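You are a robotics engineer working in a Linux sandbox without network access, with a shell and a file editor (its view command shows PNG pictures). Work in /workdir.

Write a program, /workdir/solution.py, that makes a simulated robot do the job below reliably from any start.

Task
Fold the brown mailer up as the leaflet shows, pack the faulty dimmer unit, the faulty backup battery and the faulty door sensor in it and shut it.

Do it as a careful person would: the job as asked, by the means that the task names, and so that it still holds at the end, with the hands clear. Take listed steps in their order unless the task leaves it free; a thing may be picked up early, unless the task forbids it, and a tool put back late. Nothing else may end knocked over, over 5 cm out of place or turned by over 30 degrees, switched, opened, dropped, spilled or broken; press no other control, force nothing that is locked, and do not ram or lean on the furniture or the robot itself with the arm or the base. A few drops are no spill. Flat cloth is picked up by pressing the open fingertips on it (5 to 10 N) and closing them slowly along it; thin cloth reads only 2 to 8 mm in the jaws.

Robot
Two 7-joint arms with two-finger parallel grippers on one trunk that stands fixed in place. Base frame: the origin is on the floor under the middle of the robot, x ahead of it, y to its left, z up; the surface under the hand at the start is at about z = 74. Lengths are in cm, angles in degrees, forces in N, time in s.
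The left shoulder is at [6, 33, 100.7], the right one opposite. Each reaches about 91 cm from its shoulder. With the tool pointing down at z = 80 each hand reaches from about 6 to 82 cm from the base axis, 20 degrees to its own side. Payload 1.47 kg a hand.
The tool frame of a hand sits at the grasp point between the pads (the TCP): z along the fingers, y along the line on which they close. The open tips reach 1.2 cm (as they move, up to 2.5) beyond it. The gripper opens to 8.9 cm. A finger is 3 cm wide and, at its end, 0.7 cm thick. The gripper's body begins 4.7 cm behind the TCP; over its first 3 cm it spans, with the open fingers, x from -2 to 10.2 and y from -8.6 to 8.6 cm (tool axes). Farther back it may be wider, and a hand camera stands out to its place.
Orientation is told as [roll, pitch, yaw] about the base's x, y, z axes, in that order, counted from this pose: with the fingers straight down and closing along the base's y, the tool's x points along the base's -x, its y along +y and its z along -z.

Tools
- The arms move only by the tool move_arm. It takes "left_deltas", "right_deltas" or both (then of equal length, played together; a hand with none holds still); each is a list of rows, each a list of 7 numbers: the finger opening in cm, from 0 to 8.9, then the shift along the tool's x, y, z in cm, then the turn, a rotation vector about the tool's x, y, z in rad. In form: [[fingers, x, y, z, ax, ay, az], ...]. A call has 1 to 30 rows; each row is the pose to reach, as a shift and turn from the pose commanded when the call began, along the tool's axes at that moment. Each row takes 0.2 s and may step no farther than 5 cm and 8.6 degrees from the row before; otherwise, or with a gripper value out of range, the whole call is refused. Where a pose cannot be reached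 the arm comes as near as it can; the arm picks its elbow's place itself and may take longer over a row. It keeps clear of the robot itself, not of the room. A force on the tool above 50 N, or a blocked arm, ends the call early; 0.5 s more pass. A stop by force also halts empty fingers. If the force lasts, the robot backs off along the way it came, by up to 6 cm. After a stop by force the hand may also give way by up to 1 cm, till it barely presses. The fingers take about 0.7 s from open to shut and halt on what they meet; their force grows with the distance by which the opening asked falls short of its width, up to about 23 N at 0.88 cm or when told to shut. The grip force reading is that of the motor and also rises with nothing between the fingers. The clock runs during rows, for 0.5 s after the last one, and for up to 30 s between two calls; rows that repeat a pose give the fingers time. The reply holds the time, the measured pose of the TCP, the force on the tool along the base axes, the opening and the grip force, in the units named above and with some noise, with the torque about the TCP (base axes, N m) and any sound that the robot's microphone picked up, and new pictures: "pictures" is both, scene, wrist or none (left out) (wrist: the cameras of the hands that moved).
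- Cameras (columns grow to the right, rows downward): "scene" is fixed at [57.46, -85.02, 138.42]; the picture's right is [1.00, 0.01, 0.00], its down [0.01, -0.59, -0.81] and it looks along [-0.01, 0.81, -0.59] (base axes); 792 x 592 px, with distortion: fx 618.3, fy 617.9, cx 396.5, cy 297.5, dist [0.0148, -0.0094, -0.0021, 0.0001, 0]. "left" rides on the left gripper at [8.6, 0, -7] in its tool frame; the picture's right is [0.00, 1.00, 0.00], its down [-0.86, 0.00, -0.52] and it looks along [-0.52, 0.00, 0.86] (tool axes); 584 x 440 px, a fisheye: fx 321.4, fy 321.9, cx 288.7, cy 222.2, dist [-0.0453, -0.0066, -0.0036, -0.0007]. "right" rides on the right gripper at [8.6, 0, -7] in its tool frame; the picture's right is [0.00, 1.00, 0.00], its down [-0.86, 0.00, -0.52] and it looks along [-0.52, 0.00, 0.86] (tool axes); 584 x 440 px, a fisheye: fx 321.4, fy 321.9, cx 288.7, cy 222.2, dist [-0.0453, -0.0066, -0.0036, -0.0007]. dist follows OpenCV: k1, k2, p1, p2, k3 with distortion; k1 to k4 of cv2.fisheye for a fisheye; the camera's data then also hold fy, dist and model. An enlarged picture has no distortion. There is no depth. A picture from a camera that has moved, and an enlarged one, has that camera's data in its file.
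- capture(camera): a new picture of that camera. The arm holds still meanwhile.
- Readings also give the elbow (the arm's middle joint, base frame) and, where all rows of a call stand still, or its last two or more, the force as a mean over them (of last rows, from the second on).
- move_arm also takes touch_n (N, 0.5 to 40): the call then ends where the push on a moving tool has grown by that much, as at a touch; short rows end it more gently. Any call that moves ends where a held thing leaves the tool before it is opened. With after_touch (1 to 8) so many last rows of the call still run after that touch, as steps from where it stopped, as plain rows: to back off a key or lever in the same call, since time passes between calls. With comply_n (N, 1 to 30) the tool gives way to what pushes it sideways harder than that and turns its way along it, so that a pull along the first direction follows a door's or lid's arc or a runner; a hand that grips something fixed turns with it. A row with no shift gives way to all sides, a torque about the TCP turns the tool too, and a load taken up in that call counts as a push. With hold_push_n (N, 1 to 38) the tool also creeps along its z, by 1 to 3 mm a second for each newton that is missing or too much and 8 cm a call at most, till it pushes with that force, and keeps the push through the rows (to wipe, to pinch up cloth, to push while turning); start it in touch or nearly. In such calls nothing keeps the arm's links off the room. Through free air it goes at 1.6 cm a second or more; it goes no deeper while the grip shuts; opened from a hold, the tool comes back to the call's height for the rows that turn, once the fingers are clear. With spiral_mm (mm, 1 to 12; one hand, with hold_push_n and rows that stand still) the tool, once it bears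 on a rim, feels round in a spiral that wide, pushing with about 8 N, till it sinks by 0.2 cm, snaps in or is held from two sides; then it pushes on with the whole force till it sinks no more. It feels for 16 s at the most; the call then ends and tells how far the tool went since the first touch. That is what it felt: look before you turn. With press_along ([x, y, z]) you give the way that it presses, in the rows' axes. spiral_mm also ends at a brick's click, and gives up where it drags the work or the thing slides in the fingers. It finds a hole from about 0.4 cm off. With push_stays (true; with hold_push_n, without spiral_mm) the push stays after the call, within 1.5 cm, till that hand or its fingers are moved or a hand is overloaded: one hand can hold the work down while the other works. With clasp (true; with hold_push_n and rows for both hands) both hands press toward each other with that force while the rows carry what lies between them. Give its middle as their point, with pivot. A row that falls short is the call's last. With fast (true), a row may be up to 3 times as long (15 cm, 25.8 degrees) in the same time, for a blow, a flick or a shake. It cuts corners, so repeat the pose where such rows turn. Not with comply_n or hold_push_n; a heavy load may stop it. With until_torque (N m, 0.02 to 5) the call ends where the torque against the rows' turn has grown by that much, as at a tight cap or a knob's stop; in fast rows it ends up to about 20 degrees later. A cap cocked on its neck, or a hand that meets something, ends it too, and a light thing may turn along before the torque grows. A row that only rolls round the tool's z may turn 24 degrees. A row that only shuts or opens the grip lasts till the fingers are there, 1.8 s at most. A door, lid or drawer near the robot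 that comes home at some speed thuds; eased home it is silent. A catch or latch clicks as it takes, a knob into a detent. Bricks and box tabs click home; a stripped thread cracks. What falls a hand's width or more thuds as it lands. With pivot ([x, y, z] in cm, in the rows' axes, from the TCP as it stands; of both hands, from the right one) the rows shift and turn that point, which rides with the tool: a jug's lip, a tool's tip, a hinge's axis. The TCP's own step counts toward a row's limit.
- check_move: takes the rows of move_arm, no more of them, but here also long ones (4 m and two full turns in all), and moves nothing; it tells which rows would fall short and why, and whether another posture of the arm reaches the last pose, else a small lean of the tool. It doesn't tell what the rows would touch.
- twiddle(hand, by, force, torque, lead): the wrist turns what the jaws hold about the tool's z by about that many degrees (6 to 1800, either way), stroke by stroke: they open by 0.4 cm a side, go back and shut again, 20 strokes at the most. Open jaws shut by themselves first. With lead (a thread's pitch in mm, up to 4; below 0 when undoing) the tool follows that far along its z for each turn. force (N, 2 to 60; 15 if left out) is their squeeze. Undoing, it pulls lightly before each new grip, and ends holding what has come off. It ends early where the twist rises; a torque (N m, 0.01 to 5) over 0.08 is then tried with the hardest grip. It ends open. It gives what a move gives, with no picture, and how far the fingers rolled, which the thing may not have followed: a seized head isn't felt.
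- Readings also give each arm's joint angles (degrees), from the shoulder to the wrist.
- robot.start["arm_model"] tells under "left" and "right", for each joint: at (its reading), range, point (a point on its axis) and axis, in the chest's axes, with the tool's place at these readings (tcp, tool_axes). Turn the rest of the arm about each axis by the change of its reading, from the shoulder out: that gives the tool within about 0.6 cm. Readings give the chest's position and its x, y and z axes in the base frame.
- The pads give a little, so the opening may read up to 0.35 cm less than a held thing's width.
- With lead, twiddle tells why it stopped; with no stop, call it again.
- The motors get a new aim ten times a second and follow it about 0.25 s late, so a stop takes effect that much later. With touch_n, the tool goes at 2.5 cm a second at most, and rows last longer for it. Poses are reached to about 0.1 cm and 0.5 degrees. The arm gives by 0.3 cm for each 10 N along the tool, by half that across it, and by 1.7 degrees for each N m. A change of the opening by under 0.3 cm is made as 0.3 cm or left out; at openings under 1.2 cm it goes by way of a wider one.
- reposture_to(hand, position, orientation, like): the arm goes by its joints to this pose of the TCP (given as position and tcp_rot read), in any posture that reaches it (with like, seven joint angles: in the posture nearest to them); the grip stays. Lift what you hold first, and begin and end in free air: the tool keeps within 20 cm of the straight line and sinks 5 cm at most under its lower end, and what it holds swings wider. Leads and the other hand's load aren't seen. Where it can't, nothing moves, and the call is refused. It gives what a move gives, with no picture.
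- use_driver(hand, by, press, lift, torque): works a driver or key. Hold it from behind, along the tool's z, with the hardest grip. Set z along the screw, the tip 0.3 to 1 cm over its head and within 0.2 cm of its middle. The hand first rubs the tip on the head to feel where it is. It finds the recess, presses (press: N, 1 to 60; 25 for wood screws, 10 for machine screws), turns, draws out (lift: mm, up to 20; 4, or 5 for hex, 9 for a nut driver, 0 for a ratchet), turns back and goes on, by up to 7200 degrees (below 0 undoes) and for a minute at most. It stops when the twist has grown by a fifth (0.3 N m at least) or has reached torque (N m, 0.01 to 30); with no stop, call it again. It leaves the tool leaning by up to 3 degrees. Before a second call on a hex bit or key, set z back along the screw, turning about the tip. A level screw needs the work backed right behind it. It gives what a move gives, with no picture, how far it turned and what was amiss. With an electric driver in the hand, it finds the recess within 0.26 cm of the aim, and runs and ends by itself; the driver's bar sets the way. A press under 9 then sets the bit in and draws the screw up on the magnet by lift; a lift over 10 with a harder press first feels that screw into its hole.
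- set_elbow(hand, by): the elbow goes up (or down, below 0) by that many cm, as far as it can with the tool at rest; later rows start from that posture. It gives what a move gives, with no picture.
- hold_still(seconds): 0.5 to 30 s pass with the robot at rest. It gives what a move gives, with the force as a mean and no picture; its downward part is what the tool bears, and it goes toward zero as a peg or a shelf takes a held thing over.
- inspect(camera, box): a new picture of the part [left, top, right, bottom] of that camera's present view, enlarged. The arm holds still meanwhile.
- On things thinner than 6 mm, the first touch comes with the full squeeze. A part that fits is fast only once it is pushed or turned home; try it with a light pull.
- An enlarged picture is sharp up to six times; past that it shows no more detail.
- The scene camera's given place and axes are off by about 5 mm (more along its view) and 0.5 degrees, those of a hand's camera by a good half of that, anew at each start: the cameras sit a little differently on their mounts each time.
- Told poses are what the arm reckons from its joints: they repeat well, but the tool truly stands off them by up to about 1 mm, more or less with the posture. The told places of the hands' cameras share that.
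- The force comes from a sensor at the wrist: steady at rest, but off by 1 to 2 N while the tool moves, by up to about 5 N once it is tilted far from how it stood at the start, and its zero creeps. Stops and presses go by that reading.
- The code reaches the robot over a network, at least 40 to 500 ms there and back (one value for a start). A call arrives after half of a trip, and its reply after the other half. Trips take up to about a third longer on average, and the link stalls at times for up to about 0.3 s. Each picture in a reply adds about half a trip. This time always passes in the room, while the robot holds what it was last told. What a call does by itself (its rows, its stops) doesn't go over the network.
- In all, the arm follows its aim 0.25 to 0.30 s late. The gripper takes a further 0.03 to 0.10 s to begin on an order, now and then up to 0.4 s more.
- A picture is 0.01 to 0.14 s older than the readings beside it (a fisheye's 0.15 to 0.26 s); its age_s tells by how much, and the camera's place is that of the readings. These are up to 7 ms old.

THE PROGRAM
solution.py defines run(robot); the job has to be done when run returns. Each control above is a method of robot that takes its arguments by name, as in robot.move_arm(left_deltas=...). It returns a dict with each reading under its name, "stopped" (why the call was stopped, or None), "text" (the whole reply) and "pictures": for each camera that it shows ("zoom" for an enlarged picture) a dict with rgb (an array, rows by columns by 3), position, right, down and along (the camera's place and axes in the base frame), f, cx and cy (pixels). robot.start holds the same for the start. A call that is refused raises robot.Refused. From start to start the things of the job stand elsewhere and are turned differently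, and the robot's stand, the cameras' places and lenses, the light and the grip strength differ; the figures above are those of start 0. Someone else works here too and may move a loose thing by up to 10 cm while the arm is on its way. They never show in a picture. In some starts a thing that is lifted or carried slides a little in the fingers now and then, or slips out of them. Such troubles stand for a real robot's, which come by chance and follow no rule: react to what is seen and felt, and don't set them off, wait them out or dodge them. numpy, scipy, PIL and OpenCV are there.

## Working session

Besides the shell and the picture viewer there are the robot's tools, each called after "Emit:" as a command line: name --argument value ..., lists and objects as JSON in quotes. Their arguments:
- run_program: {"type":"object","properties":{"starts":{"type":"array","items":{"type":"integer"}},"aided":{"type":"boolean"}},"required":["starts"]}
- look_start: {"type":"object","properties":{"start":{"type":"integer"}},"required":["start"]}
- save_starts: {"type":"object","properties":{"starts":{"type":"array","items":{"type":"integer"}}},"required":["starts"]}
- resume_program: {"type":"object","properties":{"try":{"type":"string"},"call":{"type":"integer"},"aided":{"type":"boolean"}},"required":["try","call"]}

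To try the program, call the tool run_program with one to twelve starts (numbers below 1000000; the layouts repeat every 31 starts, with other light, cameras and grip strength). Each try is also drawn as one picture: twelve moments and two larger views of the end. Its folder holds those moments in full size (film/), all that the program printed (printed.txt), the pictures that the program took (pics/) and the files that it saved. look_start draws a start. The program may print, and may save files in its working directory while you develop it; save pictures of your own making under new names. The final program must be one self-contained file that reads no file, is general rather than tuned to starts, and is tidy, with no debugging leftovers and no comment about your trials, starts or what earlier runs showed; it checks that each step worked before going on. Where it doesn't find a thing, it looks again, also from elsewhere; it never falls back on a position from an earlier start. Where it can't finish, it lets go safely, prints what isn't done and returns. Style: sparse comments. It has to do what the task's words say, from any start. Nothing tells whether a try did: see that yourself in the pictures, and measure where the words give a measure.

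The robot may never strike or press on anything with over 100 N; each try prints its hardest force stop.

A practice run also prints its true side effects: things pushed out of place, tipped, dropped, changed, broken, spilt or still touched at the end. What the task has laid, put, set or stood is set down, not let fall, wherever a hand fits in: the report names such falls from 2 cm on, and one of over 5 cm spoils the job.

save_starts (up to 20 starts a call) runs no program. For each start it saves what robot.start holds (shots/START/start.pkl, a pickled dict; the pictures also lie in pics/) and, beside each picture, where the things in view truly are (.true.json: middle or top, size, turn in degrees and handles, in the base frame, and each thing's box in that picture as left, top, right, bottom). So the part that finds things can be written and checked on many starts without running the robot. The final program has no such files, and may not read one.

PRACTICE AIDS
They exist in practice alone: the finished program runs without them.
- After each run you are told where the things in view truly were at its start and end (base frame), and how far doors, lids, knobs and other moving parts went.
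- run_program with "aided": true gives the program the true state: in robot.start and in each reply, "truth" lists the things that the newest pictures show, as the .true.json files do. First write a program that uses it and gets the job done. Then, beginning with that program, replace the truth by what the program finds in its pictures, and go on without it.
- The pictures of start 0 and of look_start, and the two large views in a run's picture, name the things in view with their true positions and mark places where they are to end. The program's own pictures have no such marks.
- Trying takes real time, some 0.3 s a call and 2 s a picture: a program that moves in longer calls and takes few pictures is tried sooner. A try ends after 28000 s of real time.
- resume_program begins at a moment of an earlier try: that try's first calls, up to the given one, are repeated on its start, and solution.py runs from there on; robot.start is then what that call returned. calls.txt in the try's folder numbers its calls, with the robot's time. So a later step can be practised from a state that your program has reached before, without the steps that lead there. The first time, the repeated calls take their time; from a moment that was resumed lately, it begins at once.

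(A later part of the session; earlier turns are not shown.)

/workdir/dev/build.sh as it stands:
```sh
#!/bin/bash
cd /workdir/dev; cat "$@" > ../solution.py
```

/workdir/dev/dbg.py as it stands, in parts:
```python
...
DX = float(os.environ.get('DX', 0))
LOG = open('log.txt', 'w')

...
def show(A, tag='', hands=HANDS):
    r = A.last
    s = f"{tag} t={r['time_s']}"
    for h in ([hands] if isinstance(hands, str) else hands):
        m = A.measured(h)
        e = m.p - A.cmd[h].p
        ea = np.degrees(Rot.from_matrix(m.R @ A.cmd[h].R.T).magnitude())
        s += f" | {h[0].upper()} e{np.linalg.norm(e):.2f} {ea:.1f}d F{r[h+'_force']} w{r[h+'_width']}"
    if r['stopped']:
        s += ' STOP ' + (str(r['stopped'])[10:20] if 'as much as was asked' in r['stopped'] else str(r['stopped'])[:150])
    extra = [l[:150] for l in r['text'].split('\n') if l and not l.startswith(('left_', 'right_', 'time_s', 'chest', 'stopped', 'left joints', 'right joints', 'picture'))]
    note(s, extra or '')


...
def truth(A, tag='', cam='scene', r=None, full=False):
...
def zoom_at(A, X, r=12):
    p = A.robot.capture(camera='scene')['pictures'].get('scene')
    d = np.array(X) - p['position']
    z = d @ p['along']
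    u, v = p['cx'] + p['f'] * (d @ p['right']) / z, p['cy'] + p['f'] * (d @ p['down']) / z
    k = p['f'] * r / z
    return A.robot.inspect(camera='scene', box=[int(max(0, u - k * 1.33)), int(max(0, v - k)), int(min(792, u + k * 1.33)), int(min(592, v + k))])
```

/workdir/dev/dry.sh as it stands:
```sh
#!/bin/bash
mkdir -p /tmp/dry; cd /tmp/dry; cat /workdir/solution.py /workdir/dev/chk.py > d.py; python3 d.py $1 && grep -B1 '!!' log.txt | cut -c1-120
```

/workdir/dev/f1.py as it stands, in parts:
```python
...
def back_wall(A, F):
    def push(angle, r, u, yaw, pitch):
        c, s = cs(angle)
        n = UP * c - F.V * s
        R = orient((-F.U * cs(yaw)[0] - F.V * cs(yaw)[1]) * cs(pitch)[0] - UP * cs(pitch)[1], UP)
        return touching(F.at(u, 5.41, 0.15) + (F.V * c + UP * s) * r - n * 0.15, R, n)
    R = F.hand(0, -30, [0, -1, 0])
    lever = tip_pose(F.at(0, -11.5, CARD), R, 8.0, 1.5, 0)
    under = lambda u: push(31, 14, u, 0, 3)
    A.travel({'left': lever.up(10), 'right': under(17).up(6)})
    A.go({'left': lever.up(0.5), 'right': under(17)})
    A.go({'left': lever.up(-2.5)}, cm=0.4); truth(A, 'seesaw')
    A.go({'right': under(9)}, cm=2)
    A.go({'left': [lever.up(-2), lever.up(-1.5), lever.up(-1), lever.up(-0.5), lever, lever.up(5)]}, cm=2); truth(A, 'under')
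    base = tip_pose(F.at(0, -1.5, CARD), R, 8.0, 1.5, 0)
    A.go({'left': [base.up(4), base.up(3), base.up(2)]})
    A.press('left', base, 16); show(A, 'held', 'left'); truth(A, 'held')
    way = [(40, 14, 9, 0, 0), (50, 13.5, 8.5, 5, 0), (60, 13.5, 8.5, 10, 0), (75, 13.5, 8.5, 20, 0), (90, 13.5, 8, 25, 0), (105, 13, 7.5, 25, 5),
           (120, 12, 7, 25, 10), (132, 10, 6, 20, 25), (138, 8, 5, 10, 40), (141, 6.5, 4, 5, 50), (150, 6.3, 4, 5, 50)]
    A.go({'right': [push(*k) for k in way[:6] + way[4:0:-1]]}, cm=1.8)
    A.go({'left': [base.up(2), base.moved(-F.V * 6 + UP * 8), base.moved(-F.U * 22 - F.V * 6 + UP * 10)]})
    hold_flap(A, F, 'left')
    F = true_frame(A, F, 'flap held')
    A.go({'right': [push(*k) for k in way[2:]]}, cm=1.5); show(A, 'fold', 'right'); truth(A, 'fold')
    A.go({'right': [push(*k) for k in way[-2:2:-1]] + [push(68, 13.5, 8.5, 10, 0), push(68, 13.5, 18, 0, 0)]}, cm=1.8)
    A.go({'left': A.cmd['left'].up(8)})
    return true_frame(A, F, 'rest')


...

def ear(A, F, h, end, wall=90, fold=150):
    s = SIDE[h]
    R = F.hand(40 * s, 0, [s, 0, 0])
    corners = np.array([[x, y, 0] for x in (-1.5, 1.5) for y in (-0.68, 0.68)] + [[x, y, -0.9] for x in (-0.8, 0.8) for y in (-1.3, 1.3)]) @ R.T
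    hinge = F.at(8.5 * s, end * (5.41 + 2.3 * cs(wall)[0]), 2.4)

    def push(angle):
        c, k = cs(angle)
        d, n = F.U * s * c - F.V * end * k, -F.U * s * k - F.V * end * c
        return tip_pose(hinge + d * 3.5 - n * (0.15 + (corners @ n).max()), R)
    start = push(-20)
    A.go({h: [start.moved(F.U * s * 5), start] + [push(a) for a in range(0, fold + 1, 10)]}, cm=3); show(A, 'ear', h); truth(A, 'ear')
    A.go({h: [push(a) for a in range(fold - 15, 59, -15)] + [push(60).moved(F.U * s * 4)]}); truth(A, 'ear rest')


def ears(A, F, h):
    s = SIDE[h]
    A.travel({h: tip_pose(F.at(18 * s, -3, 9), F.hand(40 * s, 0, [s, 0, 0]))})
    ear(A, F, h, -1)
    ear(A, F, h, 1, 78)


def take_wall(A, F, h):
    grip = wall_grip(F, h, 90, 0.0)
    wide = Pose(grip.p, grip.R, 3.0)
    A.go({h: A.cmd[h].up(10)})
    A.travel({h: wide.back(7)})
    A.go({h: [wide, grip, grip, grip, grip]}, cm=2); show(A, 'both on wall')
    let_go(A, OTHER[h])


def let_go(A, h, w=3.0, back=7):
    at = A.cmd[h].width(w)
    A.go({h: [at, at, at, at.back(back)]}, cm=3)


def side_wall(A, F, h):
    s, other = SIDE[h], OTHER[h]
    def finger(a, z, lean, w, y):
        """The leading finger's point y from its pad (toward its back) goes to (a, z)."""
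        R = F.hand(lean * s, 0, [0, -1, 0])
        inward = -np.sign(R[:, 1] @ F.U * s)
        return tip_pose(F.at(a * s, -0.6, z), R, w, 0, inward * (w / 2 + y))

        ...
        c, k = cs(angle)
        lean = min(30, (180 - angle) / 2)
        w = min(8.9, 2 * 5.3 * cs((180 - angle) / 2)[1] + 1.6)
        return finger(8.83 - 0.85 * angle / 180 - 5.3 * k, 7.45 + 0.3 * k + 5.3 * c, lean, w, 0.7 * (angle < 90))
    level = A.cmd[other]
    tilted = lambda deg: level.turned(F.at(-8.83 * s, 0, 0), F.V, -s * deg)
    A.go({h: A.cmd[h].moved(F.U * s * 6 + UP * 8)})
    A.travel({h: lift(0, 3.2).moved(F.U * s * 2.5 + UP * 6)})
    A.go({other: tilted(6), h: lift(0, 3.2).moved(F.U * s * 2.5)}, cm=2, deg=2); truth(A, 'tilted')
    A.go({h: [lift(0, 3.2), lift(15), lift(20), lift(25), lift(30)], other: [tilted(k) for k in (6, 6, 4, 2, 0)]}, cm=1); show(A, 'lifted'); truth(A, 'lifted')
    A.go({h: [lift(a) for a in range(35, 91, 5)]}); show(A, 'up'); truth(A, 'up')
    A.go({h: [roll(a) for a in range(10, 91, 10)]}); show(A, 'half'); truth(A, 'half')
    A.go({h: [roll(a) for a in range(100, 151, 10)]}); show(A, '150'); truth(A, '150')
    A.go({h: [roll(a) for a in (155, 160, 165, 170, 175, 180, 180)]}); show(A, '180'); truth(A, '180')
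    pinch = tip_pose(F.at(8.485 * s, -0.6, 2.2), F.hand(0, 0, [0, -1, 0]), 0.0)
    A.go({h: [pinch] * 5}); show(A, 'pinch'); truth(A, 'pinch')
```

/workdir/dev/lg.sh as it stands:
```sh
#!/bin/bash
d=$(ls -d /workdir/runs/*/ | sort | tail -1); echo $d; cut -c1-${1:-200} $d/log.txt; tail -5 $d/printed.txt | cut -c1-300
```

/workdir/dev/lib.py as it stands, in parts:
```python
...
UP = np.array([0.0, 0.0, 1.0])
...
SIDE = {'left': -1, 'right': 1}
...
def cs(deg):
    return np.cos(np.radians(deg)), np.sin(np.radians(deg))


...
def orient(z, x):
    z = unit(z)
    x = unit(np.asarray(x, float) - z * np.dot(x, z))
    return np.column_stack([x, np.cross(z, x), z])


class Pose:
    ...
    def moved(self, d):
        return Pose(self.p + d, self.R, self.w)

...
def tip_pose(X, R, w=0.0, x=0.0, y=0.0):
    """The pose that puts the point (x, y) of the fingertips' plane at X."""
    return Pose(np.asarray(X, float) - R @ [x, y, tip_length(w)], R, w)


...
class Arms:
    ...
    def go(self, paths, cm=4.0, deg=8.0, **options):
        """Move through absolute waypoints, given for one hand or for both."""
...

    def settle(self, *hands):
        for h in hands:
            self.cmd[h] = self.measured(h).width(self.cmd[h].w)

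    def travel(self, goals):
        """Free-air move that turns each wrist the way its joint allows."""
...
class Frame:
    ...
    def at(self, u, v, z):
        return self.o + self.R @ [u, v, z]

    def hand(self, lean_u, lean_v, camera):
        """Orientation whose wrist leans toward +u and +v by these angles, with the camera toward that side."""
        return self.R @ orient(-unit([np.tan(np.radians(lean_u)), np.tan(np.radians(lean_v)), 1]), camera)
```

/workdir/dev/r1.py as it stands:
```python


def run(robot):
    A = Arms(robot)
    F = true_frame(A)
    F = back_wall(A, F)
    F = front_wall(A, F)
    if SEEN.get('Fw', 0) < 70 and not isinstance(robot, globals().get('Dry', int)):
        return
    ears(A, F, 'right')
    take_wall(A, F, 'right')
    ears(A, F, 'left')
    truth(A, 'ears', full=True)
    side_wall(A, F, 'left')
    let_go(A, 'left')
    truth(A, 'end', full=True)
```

```bash
cd /workdir
python3 - <<'EOF'
s=open('dev/f1.py').read()
s=s.replace("(141, 6.5, 4, 5, 50), (150, 6.3, 4, 5, 50)]","(141, 6.5, 4, 5, 50), (150, 6.4, 3, 5, 55), (160, 6.4, 3, 5, 55), (170, 6.4, 3, 5, 55)]")
s=s.replace("""cm=1.5); show(A, 'fold', 'right'); truth(A, 'fold')
""","""cm=1.5); A.wait(8); show(A, 'fold', 'right'); truth(A, 'fold')
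""")
s=s.replace("[push(68, 13.5, 8.5, 10, 0), push(68, 13.5, 18, 0, 0)]","[push(75, 13.5, 18, 5, 0)]")
a=s.index("def ear(A"); b=s.index("def take_wall")
s=s[:a]+'''def ears(A, F, h):
    s = SIDE[h]
    corners = np.array([[x, y, 0] for x in (-1.5, 1.5) for y in (-0.68, 0.68)] + [[x, y, -0.9] for x in (-0.8, 0.8) for y in (-1.3, 1.3)])

    def push(end, angle):
        c, k = cs(angle)
        d, n = F.U * s * c - F.V * end * k, -F.U * s * k - F.V * end * c
        R = F.hand(0, 0, [0, -1, 0])
        if end > 0:
            c, k = cs(np.clip(angle, 0, 90))
            out, lean = F.U * s * c - F.V * k, np.interp(angle, (40, 90), (45, 15))
            R = orient(-out * cs(lean)[1] - UP * cs(lean)[0], out)
        return tip_pose(F.at(8.5 * s, 5.41 * end, 2.4) + d * 3.6 - n * (0.15 + (corners @ R.T @ n).max()), R)
    start = push(1, -45)
    A.travel({h: start.moved(F.U * s * 8 + UP * 3)})
    for end, way in ((1, [start.moved(F.U * s * 5)] + [push(1, a) for a in range(-45, 0, 15)]),
                     (-1, [push(-1, 0).moved(F.U * s * 4 + F.V * k) for k in (5, -1.5)] + [push(-1, -20)])):
        A.go({h: way + [push(end, a) for a in range(0, 151, 10)]}, cm=3); A.wait(3); show(A, 'ear', h); truth(A, 'ear')
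        A.go({h: [push(end, a) for a in range(135, 74, -15)] + [push(end, 75).moved(F.U * s * 3)]}); truth(A, 'ear rest')


'''+s[b:]
s=s.replace("-0.6, z)","-1.0, z)").replace("8.485 * s, -0.6","8.485 * s, -1.0")
open('dev/f1.py','w').write(s)
s=open('dev/lib.py').read()
s=s.replace('''    def settle(self''','''    def wait(self, seconds):
        self.last = self.robot.hold_still(seconds=seconds)

    def settle(self''')
open('dev/lib.py','w').write(s)
s=open('dev/r1.py').read()
s=s.replace("    let_go(A, 'left')\n","    zoom_at(A, F.at(-7, 0, 4), 9)\n    let_go(A, 'right'); truth(A, 'right off')\n    side_wall(A, F, 'right')\n    zoom_at(A, F.at(7, 0, 4), 9)\n    let_go(A, 'right'); truth(A, 'right off')\n    let_go(A, 'left')\n    zoom_at(A, F.at(0, 0, 6), 15)\n")
open('dev/r1.py','w').write(s)
s=open('dev/dbg.py').read()
s=s.replace("p = A.robot.capture(camera='scene')['pictures'].get('scene')","p = A.robot.start['pictures'].get('scene') or A.robot.capture(camera='scene')['pictures'].get('scene')")
open('dev/dbg.py','w').write(s)
EOF
dev/build.sh lib.py dbg.py f1.py r1.py && dev/dry.sh; echo; DX=4.5 dev/dry.sh; echo; DX=-6.5 dev/dry.sh
```

```text
   T free  
   !! reach 24 (3.6, 'right', 29, [175.0, -86.0, -91.0, 84.0, 79.0, -87.0, 83.0])
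   !! reach 25 (4.8, 'right', 0, [175.0, -86.0, -91.0, 82.0, 79.0, -87.0, 82.0])
--
   T ear  
   !! reach 26 (3.1, 'right', 0, [175.0, -86.0, -91.0, 84.0, 79.0, -87.0, 83.0])
   T ear rest  
   !! reach 27 (6.9, 'right', 24, [175.0, -87.0, -90.0, 73.0, 93.0, -90.0, 75.0])
--
   T ear  
   !! reach 28 (5.9, 'right', 0, [175.0, -87.0, -90.0, 73.0, 93.0, -90.0, 74.0])
   T ear rest  
   !! reach 30 (30.5, 'right', 29, [175.0, -33.0, -167.0, 90.0, 175.0, -61.0, 175.0])
   !! reach 31 (45.9, 'right', 6, [175.0, -44.0, -175.0, 78.0, 175.0, -81.0, 175.0])
   !! reach 32 (47.4, 'right', 7, [175.0, -49.0, -175.0, 80.0, 175.0, -73.0, 175.0])
--
   T ears  
   !! reach 42 (47.2, 'right', 0, [175.0, -52.0, -175.0, 77.0, 175.0, -76.0, 175.0])
   T tilted  
   !! reach 43 (47.4, 'right', 9, [175.0, -49.0, -175.0, 80.0, 175.0, -73.0, 175.0])
--
   T pinch  
   !! reach 49 (47.4, 'right', 2, [175.0, -49.0, -175.0, 80.0, 175.0, -73.0, 175.0])
   T right off  
   !! reach 50 (44.6, 'right', 0, [175.0, -42.0, -175.0, 76.0, 175.0, -85.0, 175.0])
   !! reach 51 (39.9, 'right', 0, [175.0, -38.0, -175.0, 74.0, 175.0, -90.0, 175.0])
--
   T 150  
   !! reach 58 (4.1, 'right', 6, [175.0, -87.0, -90.0, 73.0, 93.0, -91.0, 73.0])
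--
   T 180  
   !! reach 59 (4.5, 'right', 4, [175.0, -87.0, -90.0, 73.0, 93.0, -91.0, 73.0])
--
   T pinch  
   !! reach 60 (5.4, 'right', 5, [175.0, -79.0, -89.0, 70.0, 100.0, -94.0, 71.0])

   T free  
   !! reach 24 (7.8, 'right', 29, [175.0, -86.0, -91.0, 70.0, 79.0, -85.0, 73.0])
   !! reach 25 (9.0, 'right', 0, [175.0, -86.0, -91.0, 69.0, 79.0, -85.0, 73.0])
--
   T ear  
   !! reach 26 (7.2, 'right', 0, [175.0, -86.0, -91.0, 71.0, 79.0, -85.0, 73.0])
   T ear rest  
   !! reach 27 (11.8, 'right', 24, [175.0, -90.0, -85.0, 60.0, 87.0, -93.0, 67.0])
--
   T ear  
   !! reach 28 (10.9, 'right', 0, [175.0, -89.0, -85.0, 59.0, 87.0, -93.0, 65.0])
   T ear rest  
   !! reach 29 (1.9, 'right', 2, [175.0, -75.0, -92.0, 63.0, 105.0, -95.0, 60.0])
   !! reach 30 (31.3, 'right', 29, [175.0, -40.0, -169.0, 78.0, 175.0, -66.0, 175.0])
   !! reach 31 (45.8, 'right', 6, [175.0, -55.0, -175.0, 59.0, 175.0, -89.0, 175.0])
   !! reach 32 (47.4, 'right', 7, [175.0, -59.0, -175.0, 62.0, 175.0, -81.0, 175.0])
both on wall t=99.6 | L e0.01 0.0d F[0, 0, 0.0] w0.0 | R e0.00 0.0d F[0, 0, 0.0] w0.0 
   !! reach 35 (17.8, 'left', 29, [175.0, -21.0, -171.0, 129.0, 2.0, 13.0, 175.0])
   !! reach 36 (18.4, 'left', 0, [175.0, -22.0, -171.0, 129.0, 2.0, 13.0, 175.0])
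--
   T ear  
   !! reach 37 (17.5, 'left', 0, [175.0, -21.0, -171.0, 130.0, 2.0, 13.0, 175.0])
   T ear rest  
   !! reach 38 (13.9, 'left', 24, [175.0, -24.0, -164.0, 119.0, -2.0, 36.0, 175.0])
--
   T ear  
   !! reach 39 (13.4, 'left', 0, [175.0, -24.0, -165.0, 118.0, -2.0, 36.0, 175.0])
--
   T ears  
   !! reach 40 (7.3, 'left', 0, [175.0, -18.0, -167.0, 122.0, -1.0, 40.0, 175.0])
   !! reach 41 (1.8, 'left', 0, [175.0, -12.0, -170.0, 121.0, 8.0, 46.0, 175.0])
   !! reach 42 (47.1, 'right', 0, [175.0, -62.0, -175.0, 58.0, 175.0, -84.0, 175.0])
   T tilted  
   !! reach 43 (47.4, 'right', 9, [175.0, -59.0, -175.0, 62.0, 175.0, -81.0, 175.0])
--
   T half  
   !! reach 46 (5.2, 'left', 5, [175.0, -26.0, -161.0, 118.0, 15.0, 32.0, 175.0])
--
   T 150  
   !! reach 47 (12.6, 'left', 6, [175.0, -25.0, -166.0, 118.0, -2.0, 36.0, 175.0])
--
   T 180  
   !! reach 48 (12.8, 'left', 4, [175.0, -25.0, -166.0, 118.0, -2.0, 36.0, 175.0])
--
   T pinch  
   !! reach 49 (47.4, 'right', 2, [175.0, -59.0, -175.0, 62.0, 175.0, -81.0, 175.0])
   T right off  
   !! reach 50 (44.5, 'right', 0, [175.0, -54.0, -175.0, 56.0, 175.0, -93.0, 175.0])
   !! reach 51 (39.8, 'right', 0, [175.0, -49.0, -175.0, 55.0, 175.0, -95.0, 175.0])
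   !! reach 53 (11.8, 'left', 0, [175.0, -25.0, -166.0, 118.0, 0.0, 35.0, 175.0])
   T tilted  
   !! reach 54 (12.8, 'left', 9, [175.0, -25.0, -166.0, 118.0, -2.0, 36.0, 175.0])
--
   T half  
   !! reach 57 (0.6, 'right', 5, [175.0, -87.0, -89.0, 64.0, 100.0, -79.0, 60.0])
--
   T 150  
   !! reach 58 (9.3, 'right', 6, [175.0, -87.0, -90.0, 58.0, 92.0, -90.0, 62.0])
--
   T 180  
   !! reach 59 (9.7, 'right', 4, [175.0, -87.0, -89.0, 58.0, 91.0, -90.0, 63.0])
--
   T pinch  
   !! reach 60 (10.7, 'right', 5, [175.0, -80.0, -89.0, 55.0, 97.0, -94.0, 61.0])
   T right off  
   !! reach 61 (12.8, 'left', 2, [175.0, -25.0, -166.0, 118.0, -2.0, 36.0, 175.0])

   T free  
   !! reach 25 (1.2, 'right', 0, [175.0, -86.0, -91.0, 99.0, 79.0, -90.0, 96.0])
--
   T ear rest  
   !! reach 27 (2.2, 'right', 24, [175.0, -86.0, -90.0, 92.0, 94.0, -90.0, 89.0])
--
   T ear  
   !! reach 28 (1.0, 'right', 0, [175.0, -86.0, -90.0, 92.0, 94.0, -90.0, 89.0])
   T ear rest  
   !! reach 30 (29.7, 'right', 29, [175.0, -23.0, -163.0, 105.0, 175.0, -54.0, 175.0])
   !! reach 31 (46.0, 'right', 6, [175.0, -32.0, -175.0, 97.0, 175.0, -74.0, 175.0])
   !! reach 32 (47.5, 'right', 7, [175.0, -39.0, -175.0, 99.0, 175.0, -64.0, 175.0])
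--
   T ears  
   !! reach 42 (47.3, 'right', 0, [175.0, -40.0, -175.0, 97.0, 175.0, -67.0, 175.0])
   T tilted  
   !! reach 43 (47.5, 'right', 9, [175.0, -39.0, -175.0, 99.0, 175.0, -64.0, 175.0])
--
   T pinch  
   !! reach 49 (47.5, 'right', 2, [175.0, -39.0, -175.0, 99.0, 175.0, -64.0, 175.0])
   T right off  
   !! reach 50 (44.7, 'right', 0, [175.0, -30.0, -175.0, 96.0, 175.0, -77.0, 175.0])
   !! reach 51 (40.1, 'right', 0, [175.0, -25.0, -175.0, 94.0, 175.0, -83.0, 175.0])
```

```bash
cd /workdir && python3 - <<'EOF'
s=open('dev/f1.py').read()
a=s.index("        R = F.hand(0, 0, [0, -1, 0])\n        if end > 0:"); b=s.index("    start = push(1, -45)")
s=s[:a]+'''        R, height = F.hand(15 * s, 0, [s, 0, 0]), 3.2
        if end > 0:
            heading = lambda deg: F.U * s * cs(deg)[0] - F.V * cs(deg)[1]
            lean, height = np.interp(angle, (40, 90), (45, 22)), 2.4
            R = orient(-heading(np.clip(angle, 0, 80)) * cs(lean)[1] - UP * cs(lean)[0], heading(np.clip(angle, 0, 52)))
        return tip_pose(F.at(8.5 * s, 5.41 * end, height) + d * 3.6 - n * (0.15 + (corners @ R.T @ n).max()), R)
'''+s[b:]
open('dev/f1.py','w').write(s)
EOF
dev/build.sh lib.py dbg.py f1.py r1.py && dev/dry.sh | head; echo; DX=4.5 dev/dry.sh | head; echo; DX=-6.5 dev/dry.sh | head
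```

```text
   T ears  
   !! reach 38 (28.2, 'left', 29, [127.0, -114.0, -60.0, 110.0, 92.0, -95.0, -175.0])
   !! reach 39 (46.1, 'left', 6, [118.0, -116.0, -61.0, 118.0, 92.0, -89.0, -175.0])
   !! reach 40 (47.4, 'left', 2, [110.0, -115.0, -76.0, 121.0, 89.0, -76.0, -175.0])
   T tilted  
   !! reach 41 (45.1, 'left', 0, [97.0, -83.0, -95.0, 134.0, 91.0, -37.0, -175.0])
--
   T right off  
   !! reach 49 (23.4, 'right', 29, [136.0, -113.0, -61.0, 116.0, 88.0, -94.0, -175.0])
   !! reach 50 (36.4, 'right', 4, [110.0, -93.0, -82.0, 131.0, 92.0, -58.0, -175.0])

   T free  
   !! reach 24 (3.2, 'right', 26, [175.0, -86.0, -91.0, 81.0, 73.0, -81.0, 41.0])
--
   T ear  
   !! reach 25 (1.1, 'right', 0, [175.0, -86.0, -91.0, 84.0, 73.0, -82.0, 42.0])
   T ear rest  
   !! reach 26 (1.0, 'right', 27, [175.0, -86.0, -89.0, 67.0, 100.0, -79.0, -27.0])
--
   T ears  
   !! reach 38 (30.0, 'left', 29, [131.0, -111.0, -60.0, 101.0, 90.0, -94.0, -175.0])

   T right off  
   !! reach 49 (19.9, 'right', 29, [130.0, -115.0, -63.0, 131.0, 90.0, -95.0, -175.0])
   !! reach 50 (32.2, 'right', 4, [107.0, -89.0, -80.0, 145.0, 91.0, -57.0, -175.0])
```

```bash
cd /workdir && python3 - <<'EOF'
s=open('dev/dbg.py').read()
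s=s.replace("""w{r[h+'_width']}"
""","""w{r[h+'_width']}"
        if JOINTS:
            s += ' q' + ','.join(f'{a:.0f}' for a in r[h + '_joint angles'])
""").replace("LOG = open","JOINTS = True\nLOG = open")
open('dev/dbg.py','w').write(s)
s=open('dev/f1.py').read()
s=s.replace("cm=2, deg=2); truth(A, 'tilted')","cm=2, deg=2); show(A, 'tilted'); truth(A, 'tilted')")
open('dev/f1.py','w').write(s)
EOF
dev/build.sh lib.py dbg.py f1.py r1.py
```

```text
(no output)
```

Emit:
run_program --starts '[261]' --aided true

```text
start 261: the program ran to its end; ended at 197 s after 115 calls; force stops 0; side effects: none; picture: runs/016_start261/film.png
truly, at the start (base frame, cm): brown mailer middle [52.3, 3.9, 74.1], turned -90.0 degrees; faulty dimmer unit middle [59.7, 32.6, 74.9], turned -98.0 degrees; brown mailer inside top [52.7, 3.9, 74.3], turned -90.0 degrees; faulty backup battery middle [68.5, 33.3, 74.8], turned 136.0 degrees; faulty door sensor middle [63.1, -23.9, 74.8], turned -87.0 degrees; brown mailer left inner wall middle [52.4, 24.3, 74.1], turned to 0.0 degrees (shut 90.0, open 0.0); brown mailer left wall top middle [52.4, 20.4, 74.1], turned to 0.0 degrees (shut 90.0, open 0.0); brown mailer right front ear middle [43.3, -6.9, 74.1], turned to -0.0 degrees (shut 90.0, open 0.0); brown mailer right inner wall middle [52.2, -16.5, 74.1], turned to 0.0 degrees (shut 90.0, open 0.0); brown mailer right wall top middle [52.2, -12.6, 74.1], turned to 0.0 degrees (shut 90.0, open 0.0); brown mailer left outer wall middle [52.4, 16.4, 74.1], turned to -0.0 degrees (shut 90.0, open 0.0); brown mailer left back ear middle [61.3, 14.7, 74.1], turned to 0.0 degrees (shut 90.0, open 0.0); brown mailer right outer wall middle [52.2, -8.6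, 74.1], turned to -0.0 degrees (shut 90.0, open 0.0); brown mailer left lid wing middle [70.3, 14.2, 74.1], turned to 0.0 degrees (shut 90.0, open 0.0); brown mailer left front ear middle [43.5, 14.8, 74.1], turned to -0.0 degrees (shut 90.0, open 0.0); brown mailer front wall middle [43.3, 3.9, 74.1], turned to -0.0 degrees (shut 90.0, open 0.0)
truly, at the end (base frame, cm): brown mailer middle [51.5, 7.2, 74.2], turned -88.0 degrees; faulty dimmer unit middle [60.6, 32.8, 74.9], turned -88.0 degrees; brown mailer inside top [51.9, 7.3, 74.3], turned -88.0 degrees; faulty backup battery middle [68.5, 33.3, 74.8], turned 136.0 degrees; faulty door sensor middle [63.1, -23.9, 74.8], turned -87.0 degrees; brown mailer left wall top middle [51.1, 15.7, 81.6], turned to 69.3 degrees (shut 90.0, open 0.0); brown mailer left inner wall middle [51.2, 15.4, 78.1], turned to 109.6 degrees (shut 90.0, open 0.0); brown mailer left outer wall middle [51.1, 16.1, 77.8], turned to 89.9 degrees (shut 90.0, open 0.0); brown mailer left front ear middle [47.6, 15.6, 78.0], turned to 89.5 degrees (shut 90.0, open 0.0); brown mailer left lid wing middle [58.1, 17.9, 86.6], turned to -0.0 degrees (shut 90.0, open 0.0); brown mailer lid middle [58.5, 7.5, 86.6], turned to 0.3 degrees (shut 90.0, open 0.0); brown mailer left back ear middle [59.0, 17.2, 77.4], turned to -60.7 degrees (shut 90.0, open 0.0); brown mailer front wall middle [45.5, 7.0, 77.7], turned to 81.2 degrees (shut 90.0, open 0.0); brown mailer back wall middle [57.4, 7.5, 77.8], turned to 82.3 degrees (shut 90.0, open 0.0); brown mailer tuck flap middle [59.6, 7.5, 95.1], turned to -0.0 degrees (shut 90.0, open 0.0); brown mailer right inner wall middle [52.2, -13.1, 74.2], turned to 0.2 degrees (shut 90.0, open 0.0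)
truly, parts that move: brown mailer left inner wall turns from 90 (shut) to 0 (open) degrees: 0 at the start, 0 to 110.2 on the way, 109.6 at the end; brown mailer left wall top turns from 90 (shut) to 0 (open) degrees: 0 at the start, -0.7 to 98.5 on the way, 69.3 at the end; brown mailer right front ear turns from 90 (shut) to 0 (open) degrees: -0 at the start, -1.6 to -0 on the way, -0.6 at the end; brown mailer right inner wall turns from 90 (shut) to 0 (open) degrees: 0 at the start, 0 to 0.2 on the way, 0.2 at the end; brown mailer right wall top turns from 90 (shut) to 0 (open) degrees: 0 at the start, 0 to 2 on the way, 0.9 at the end; brown mailer left outer wall turns from 90 (shut) to 0 (open) degrees: -0 at the start, -0.3 to 89.9 on the way, 89.9 at the end; brown mailer left back ear turns from 90 (shut) to 0 (open) degrees: 0 at the start, -69.5 to 0 on the way, -60.7 at the end; brown mailer right outer wall turns from 90 (shut) to 0 (open) degrees: -0 at the start, -0.3 to 2.8 on the way, 0.4 at the end
```

```bash
cd /workdir && dev/lg.sh 220 | tail -n +8
```

```text
   T flap held box [51.2, 4.4, 74.2] -91 Bw=46 RlidW=2 lid=1
fold t=52.5 | R e0.92 1.4d F[5.4, -1.6, 8.7] w0.0 q167,-38,-135,120,20,19,-90 
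   T fold box [51.2, 4.4, 74.1] -91 Bw=160 LBe=-70 RBe=-70
   T rest box [51.2, 4.4, 74.1] -91 LBe=-34 RBe=-34
   T away box [51.2, 4.4, 74.1] -91 
   T away box [51.2, 4.4, 74.1] -91 
base held t=72.4 | R e0.87 0.4d F[-5.9, -3.3, 18.6] w0.0 q170,-37,-137,123,11,15,103 
   T held box [51.3, 7.1, 74.1] -88 Bw=94 LFe=1
swept t=77.4 | L e0.28 0.4d F[-3.4, -1.0, 0.7] w4.0 q50,14,-29,134,48,35,74 | R e0.99 1.1d F[2.0, 1.0, 13.1] w0.0 q170,-38,-138,122,11,14,103 
   T swept box [52.5, 7.1, 74.1] -93 Bw=92 Fw=73
pinched t=79.3 | L e0.12 1.2d F[1.9, -2.3, -0.1] w0.49 q52,11,-29,138,48,31,74 | R e0.98 0.7d F[2.3, 1.2, 14.2] w0.0 q170,-38,-137,122,11,16,103 
   T pinched box [51.5, 7.3, 74.1] -90 Bw=91 Fw=86 RFe=-2
free t=81.7 | L e0.08 0.2d F[0.8, -0.1, 2.5] w0.32 q52,11,-29,138,47,32,75 
   T free box [51.2, 7.6, 74.2] -88 Bw=90 Fw=90
ear t=93.2 | R e2.28 0.3d F[-0.5, -0.7, 0.7] w0.0 q175,-84,-93,96,73,-83,51 
   T ear box [51.2, 7.6, 74.1] -88 Bw=81 RBe=107 RFe=-1 lid=0
   T ear rest box [51.2, 7.6, 74.1] -88 RBe=60
ear t=105.2 | R e2.30 0.3d F[-0.4, 0.4, 0.1] w0.0 q170,-82,-91,87,102,-75,-16 
   T ear box [51.2, 7.6, 74.1] -88 
   T ear rest box [51.2, 7.6, 74.2] -88 
both on wall t=113.6 | L e0.05 0.2d F[1.9, -0.5, 2.2] w0.29 q51,11,-29,138,47,32,75 | R e0.12 0.3d F[-1.5, 1.5, 0.0] w0.29 q170,-77,-94,93,106,-66,-11 
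ear t=127.4 | L e0.09 0.2d F[0.1, 0.1, 0.2] w0.0 q4,33,35,112,121,-32,43 
   T ear box [51.4, 7.3, 74.3] -88 tilt 1 Bw=90 LBe=-48 LFe=-1 Row=1
   T ear rest box [51.4, 7.2, 74.2] -88 tilt 1 Bw=89 Row=0
ear t=140.9 | L e0.07 0.2d F[0.5, 0.3, 0.0] w0.0 q30,14,-10,132,32,32,86 
   T ear box [51.3, 7.2, 74.2] -88 tilt 1 LFe=152
   T ear rest box [51.3, 7.2, 74.2] -88 tilt 1 LFe=87
   T ears box [51.3, 7.2, 74.2] -88 tilt 1 Bw=89 Fw=89 LBe=-48 LFe=87 RBe=60
tilted t=154.7 | L e0.11 0.1d F[-0.2, -0.1, 0.4] w0.0 q-90,69,73,128,-44,49,-167 | R e0.24 0.8d F[0.0, 1.6, 2.5] w0.32 q163,-78,-91,99,106,-62,-12 
   T tilted box [51.3, 7.1, 75.2] -88 tilt 5 Row=3 Rwt=2
lifted t=157.7 | L e0.07 0.2d F[0.1, 1.2, 0.0] w0.0 q-88,63,80,132,-43,48,-158 | R e0.14 0.8d F[-0.2, -0.6, 0.9] w0.32 q169,-78,-93,94,106,-66,-12 
   T lifted box [51.4, 7.3, 74.2] -88 tilt 1 Liw=8 Low=21 Lwt=9 Row=0
up t=160.8 | L e0.07 0.3d F[-0.2, 0.8, 0.5] w8.87 q-77,53,87,132,-40,47,-143 | R e0.13 0.7d F[-0.1, 0.0, 0.5] w0.29 q169,-78,-93,94,106,-66,-11 
   T up box [51.4, 7.3, 74.2] -88 tilt 1 Bw=88 LBe=-55 LFe=89 Low=84
half t=163.4 | L e0.05 0.5d F[-0.1, 0.8, 1.5] w8.87 q-63,56,74,132,-46,34,-138 | R e0.15 0.6d F[-0.3, -0.2, 0.5] w0.29 q169,-78,-93,94,106,-66,-11 
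   T half box [51.4, 7.3, 74.2] -88 Bw=86 LBe=-67 Liw=11 Low=90 Lwt=79
150 t=165.3 | L e0.08 0.3d F[-1.4, -1.8, 0.6] w4.41 q-53,46,70,129,-48,39,-129 | R e0.16 0.6d F[0.7, 2.4, 0.1] w0.32 q169,-78,-93,93,106,-66,-11 
   T 150 box [51.4, 7.3, 74.2] -88 Bw=83 LBe=-60 Liw=48 Lwt=98
180 t=167.4 | L e0.50 0.8d F[-1.4, -7.0, 2.5] w2.52 q-42,40,66,124,-49,49,-122 | R e0.24 0.8d F[0.8, 7.6, -2.0] w0.32 q169,-78,-93,94,106,-66,-11 
   T 180 box [51.3, 7.6, 74.2] -88 LBe=-63 Liw=65
pinch t=169.2 | L e0.29 0.8d F[-1.3, -4.2, 3.3] w2.49 q-41,40,66,124,-50,49,-122 | R e0.17 0.8d F[0.7, 5.2, -1.9] w0.32 q169,-78,-93,94,106,-66,-11 
   T pinch box [51.3, 7.5, 74.2] -88 LBe=-62 Liw=66 Lwt=97
   T right off box [51.4, 7.6, 74.1] -88 Fw=85 Liw=70 Lwt=94
tilted t=182.2 | L e0.45 5.2d F[-2.2, 0.9, 6.8] w2.03 q-42,40,66,124,-50,49,-122 | R e12.50 116.4d F[-0.1, 0.3, 0.3] w0.0 q147,-104,-62,106,94,-95,-175 ['right hand out of reach, approached as far as the arm can: row 2 (
   T tilted box [51.4, 7.6, 74.1] -88 Fw=83 Liw=85 Lwt=83 Rwt=1
lifted t=183.2 | L e0.23 0.8d F[-1.8, 0.8, 6.7] w2.0 q-42,40,66,124,-49,49,-123 | R e6.83 116.3d F[-0.2, 0.4, 0.5] w0.0 q147,-104,-62,105,94,-95,-176 ['right hand out of reach, approached as far as the arm can: row 1 (ro
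   T lifted box [51.4, 7.6, 74.1] -88 
up t=184.7 | L e0.24 0.8d F[-2.0, 1.1, 6.8] w2.0 q-42,40,66,124,-49,49,-123 | R e8.63 116.9d F[-0.4, 0.6, 0.3] w0.81 q147,-104,-62,105,94,-95,-175 ['right hand out of reach, approached as far as the arm can: row 1 (row 1
   T up box [51.4, 7.6, 74.1] -88 Liw=87
half t=186.3 | L e0.25 0.9d F[-1.7, 1.6, 6.9] w1.97 q-42,40,66,124,-49,49,-123 | R e15.37 117.2d F[-0.2, 0.7, 0.5] w8.87 q144,-98,-70,106,93,-86,-175 ['right hand out of reach, approached as far as the arm can: row 4 (ro
   T half box [51.4, 7.6, 74.1] -88 Liw=88 Lwt=81
150 t=188.0 | L e0.25 0.8d F[-1.4, 1.6, 6.7] w1.91 q-42,40,66,124,-49,49,-123 | R e14.13 118.5d F[-0.4, 0.6, 0.2] w5.19 q145,-101,-70,105,93,-87,-175 ['right hand out of reach, approached as far as the arm can: row 5 (ro
   T 150 box [51.4, 7.6, 74.1] -88 Liw=89 Lwt=80
180 t=189.2 | L e0.25 0.8d F[-1.6, 2.0, 7.2] w1.91 q-42,40,66,124,-49,49,-123 | R e13.57 120.4d F[-0.4, 0.7, 0.0] w3.45 q146,-104,-68,105,91,-89,-175 ['right hand out of reach, approached as far as the arm can: row 2 (ro
   T 180 box [51.4, 7.6, 74.1] -88 
pinch t=191.1 | L e0.26 0.8d F[-1.3, 1.7, 6.9] w1.88 q-42,40,66,124,-49,49,-123 | R e13.88 120.4d F[-0.2, 0.3, 0.5] w0.0 q149,-109,-63,104,86,-95,-176 
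   T pinch box [51.4, 7.6, 74.1] -88 Liw=91 Lwt=79
   T right off box [51.5, 7.2, 74.2] -88 Fw=81 Liw=110 Lwt=70
   T end box [51.5, 7.2, 74.2] -88 Bw=82 Fw=81 LBe=-61 LFe=90 Liw=110 Low=90 Lwt=69
```

```bash
cd /workdir && ls dev runs
```

```text
dev:
build.sh
cam.py
chk.py
dbg.py
dry.sh
e1.py
e2.py
e3.py
e4.py
e5.py
e6.py
f1.py
lg.sh
lib.py
lib0.py
mont.py
r1.py
r2.py

runs:
003_start21
004_start13
005_start13
006_start13
007_start13
008_start13
009_start13
011_start261
012_start261
013_start261
014_start261
015_start261
016_start261
```

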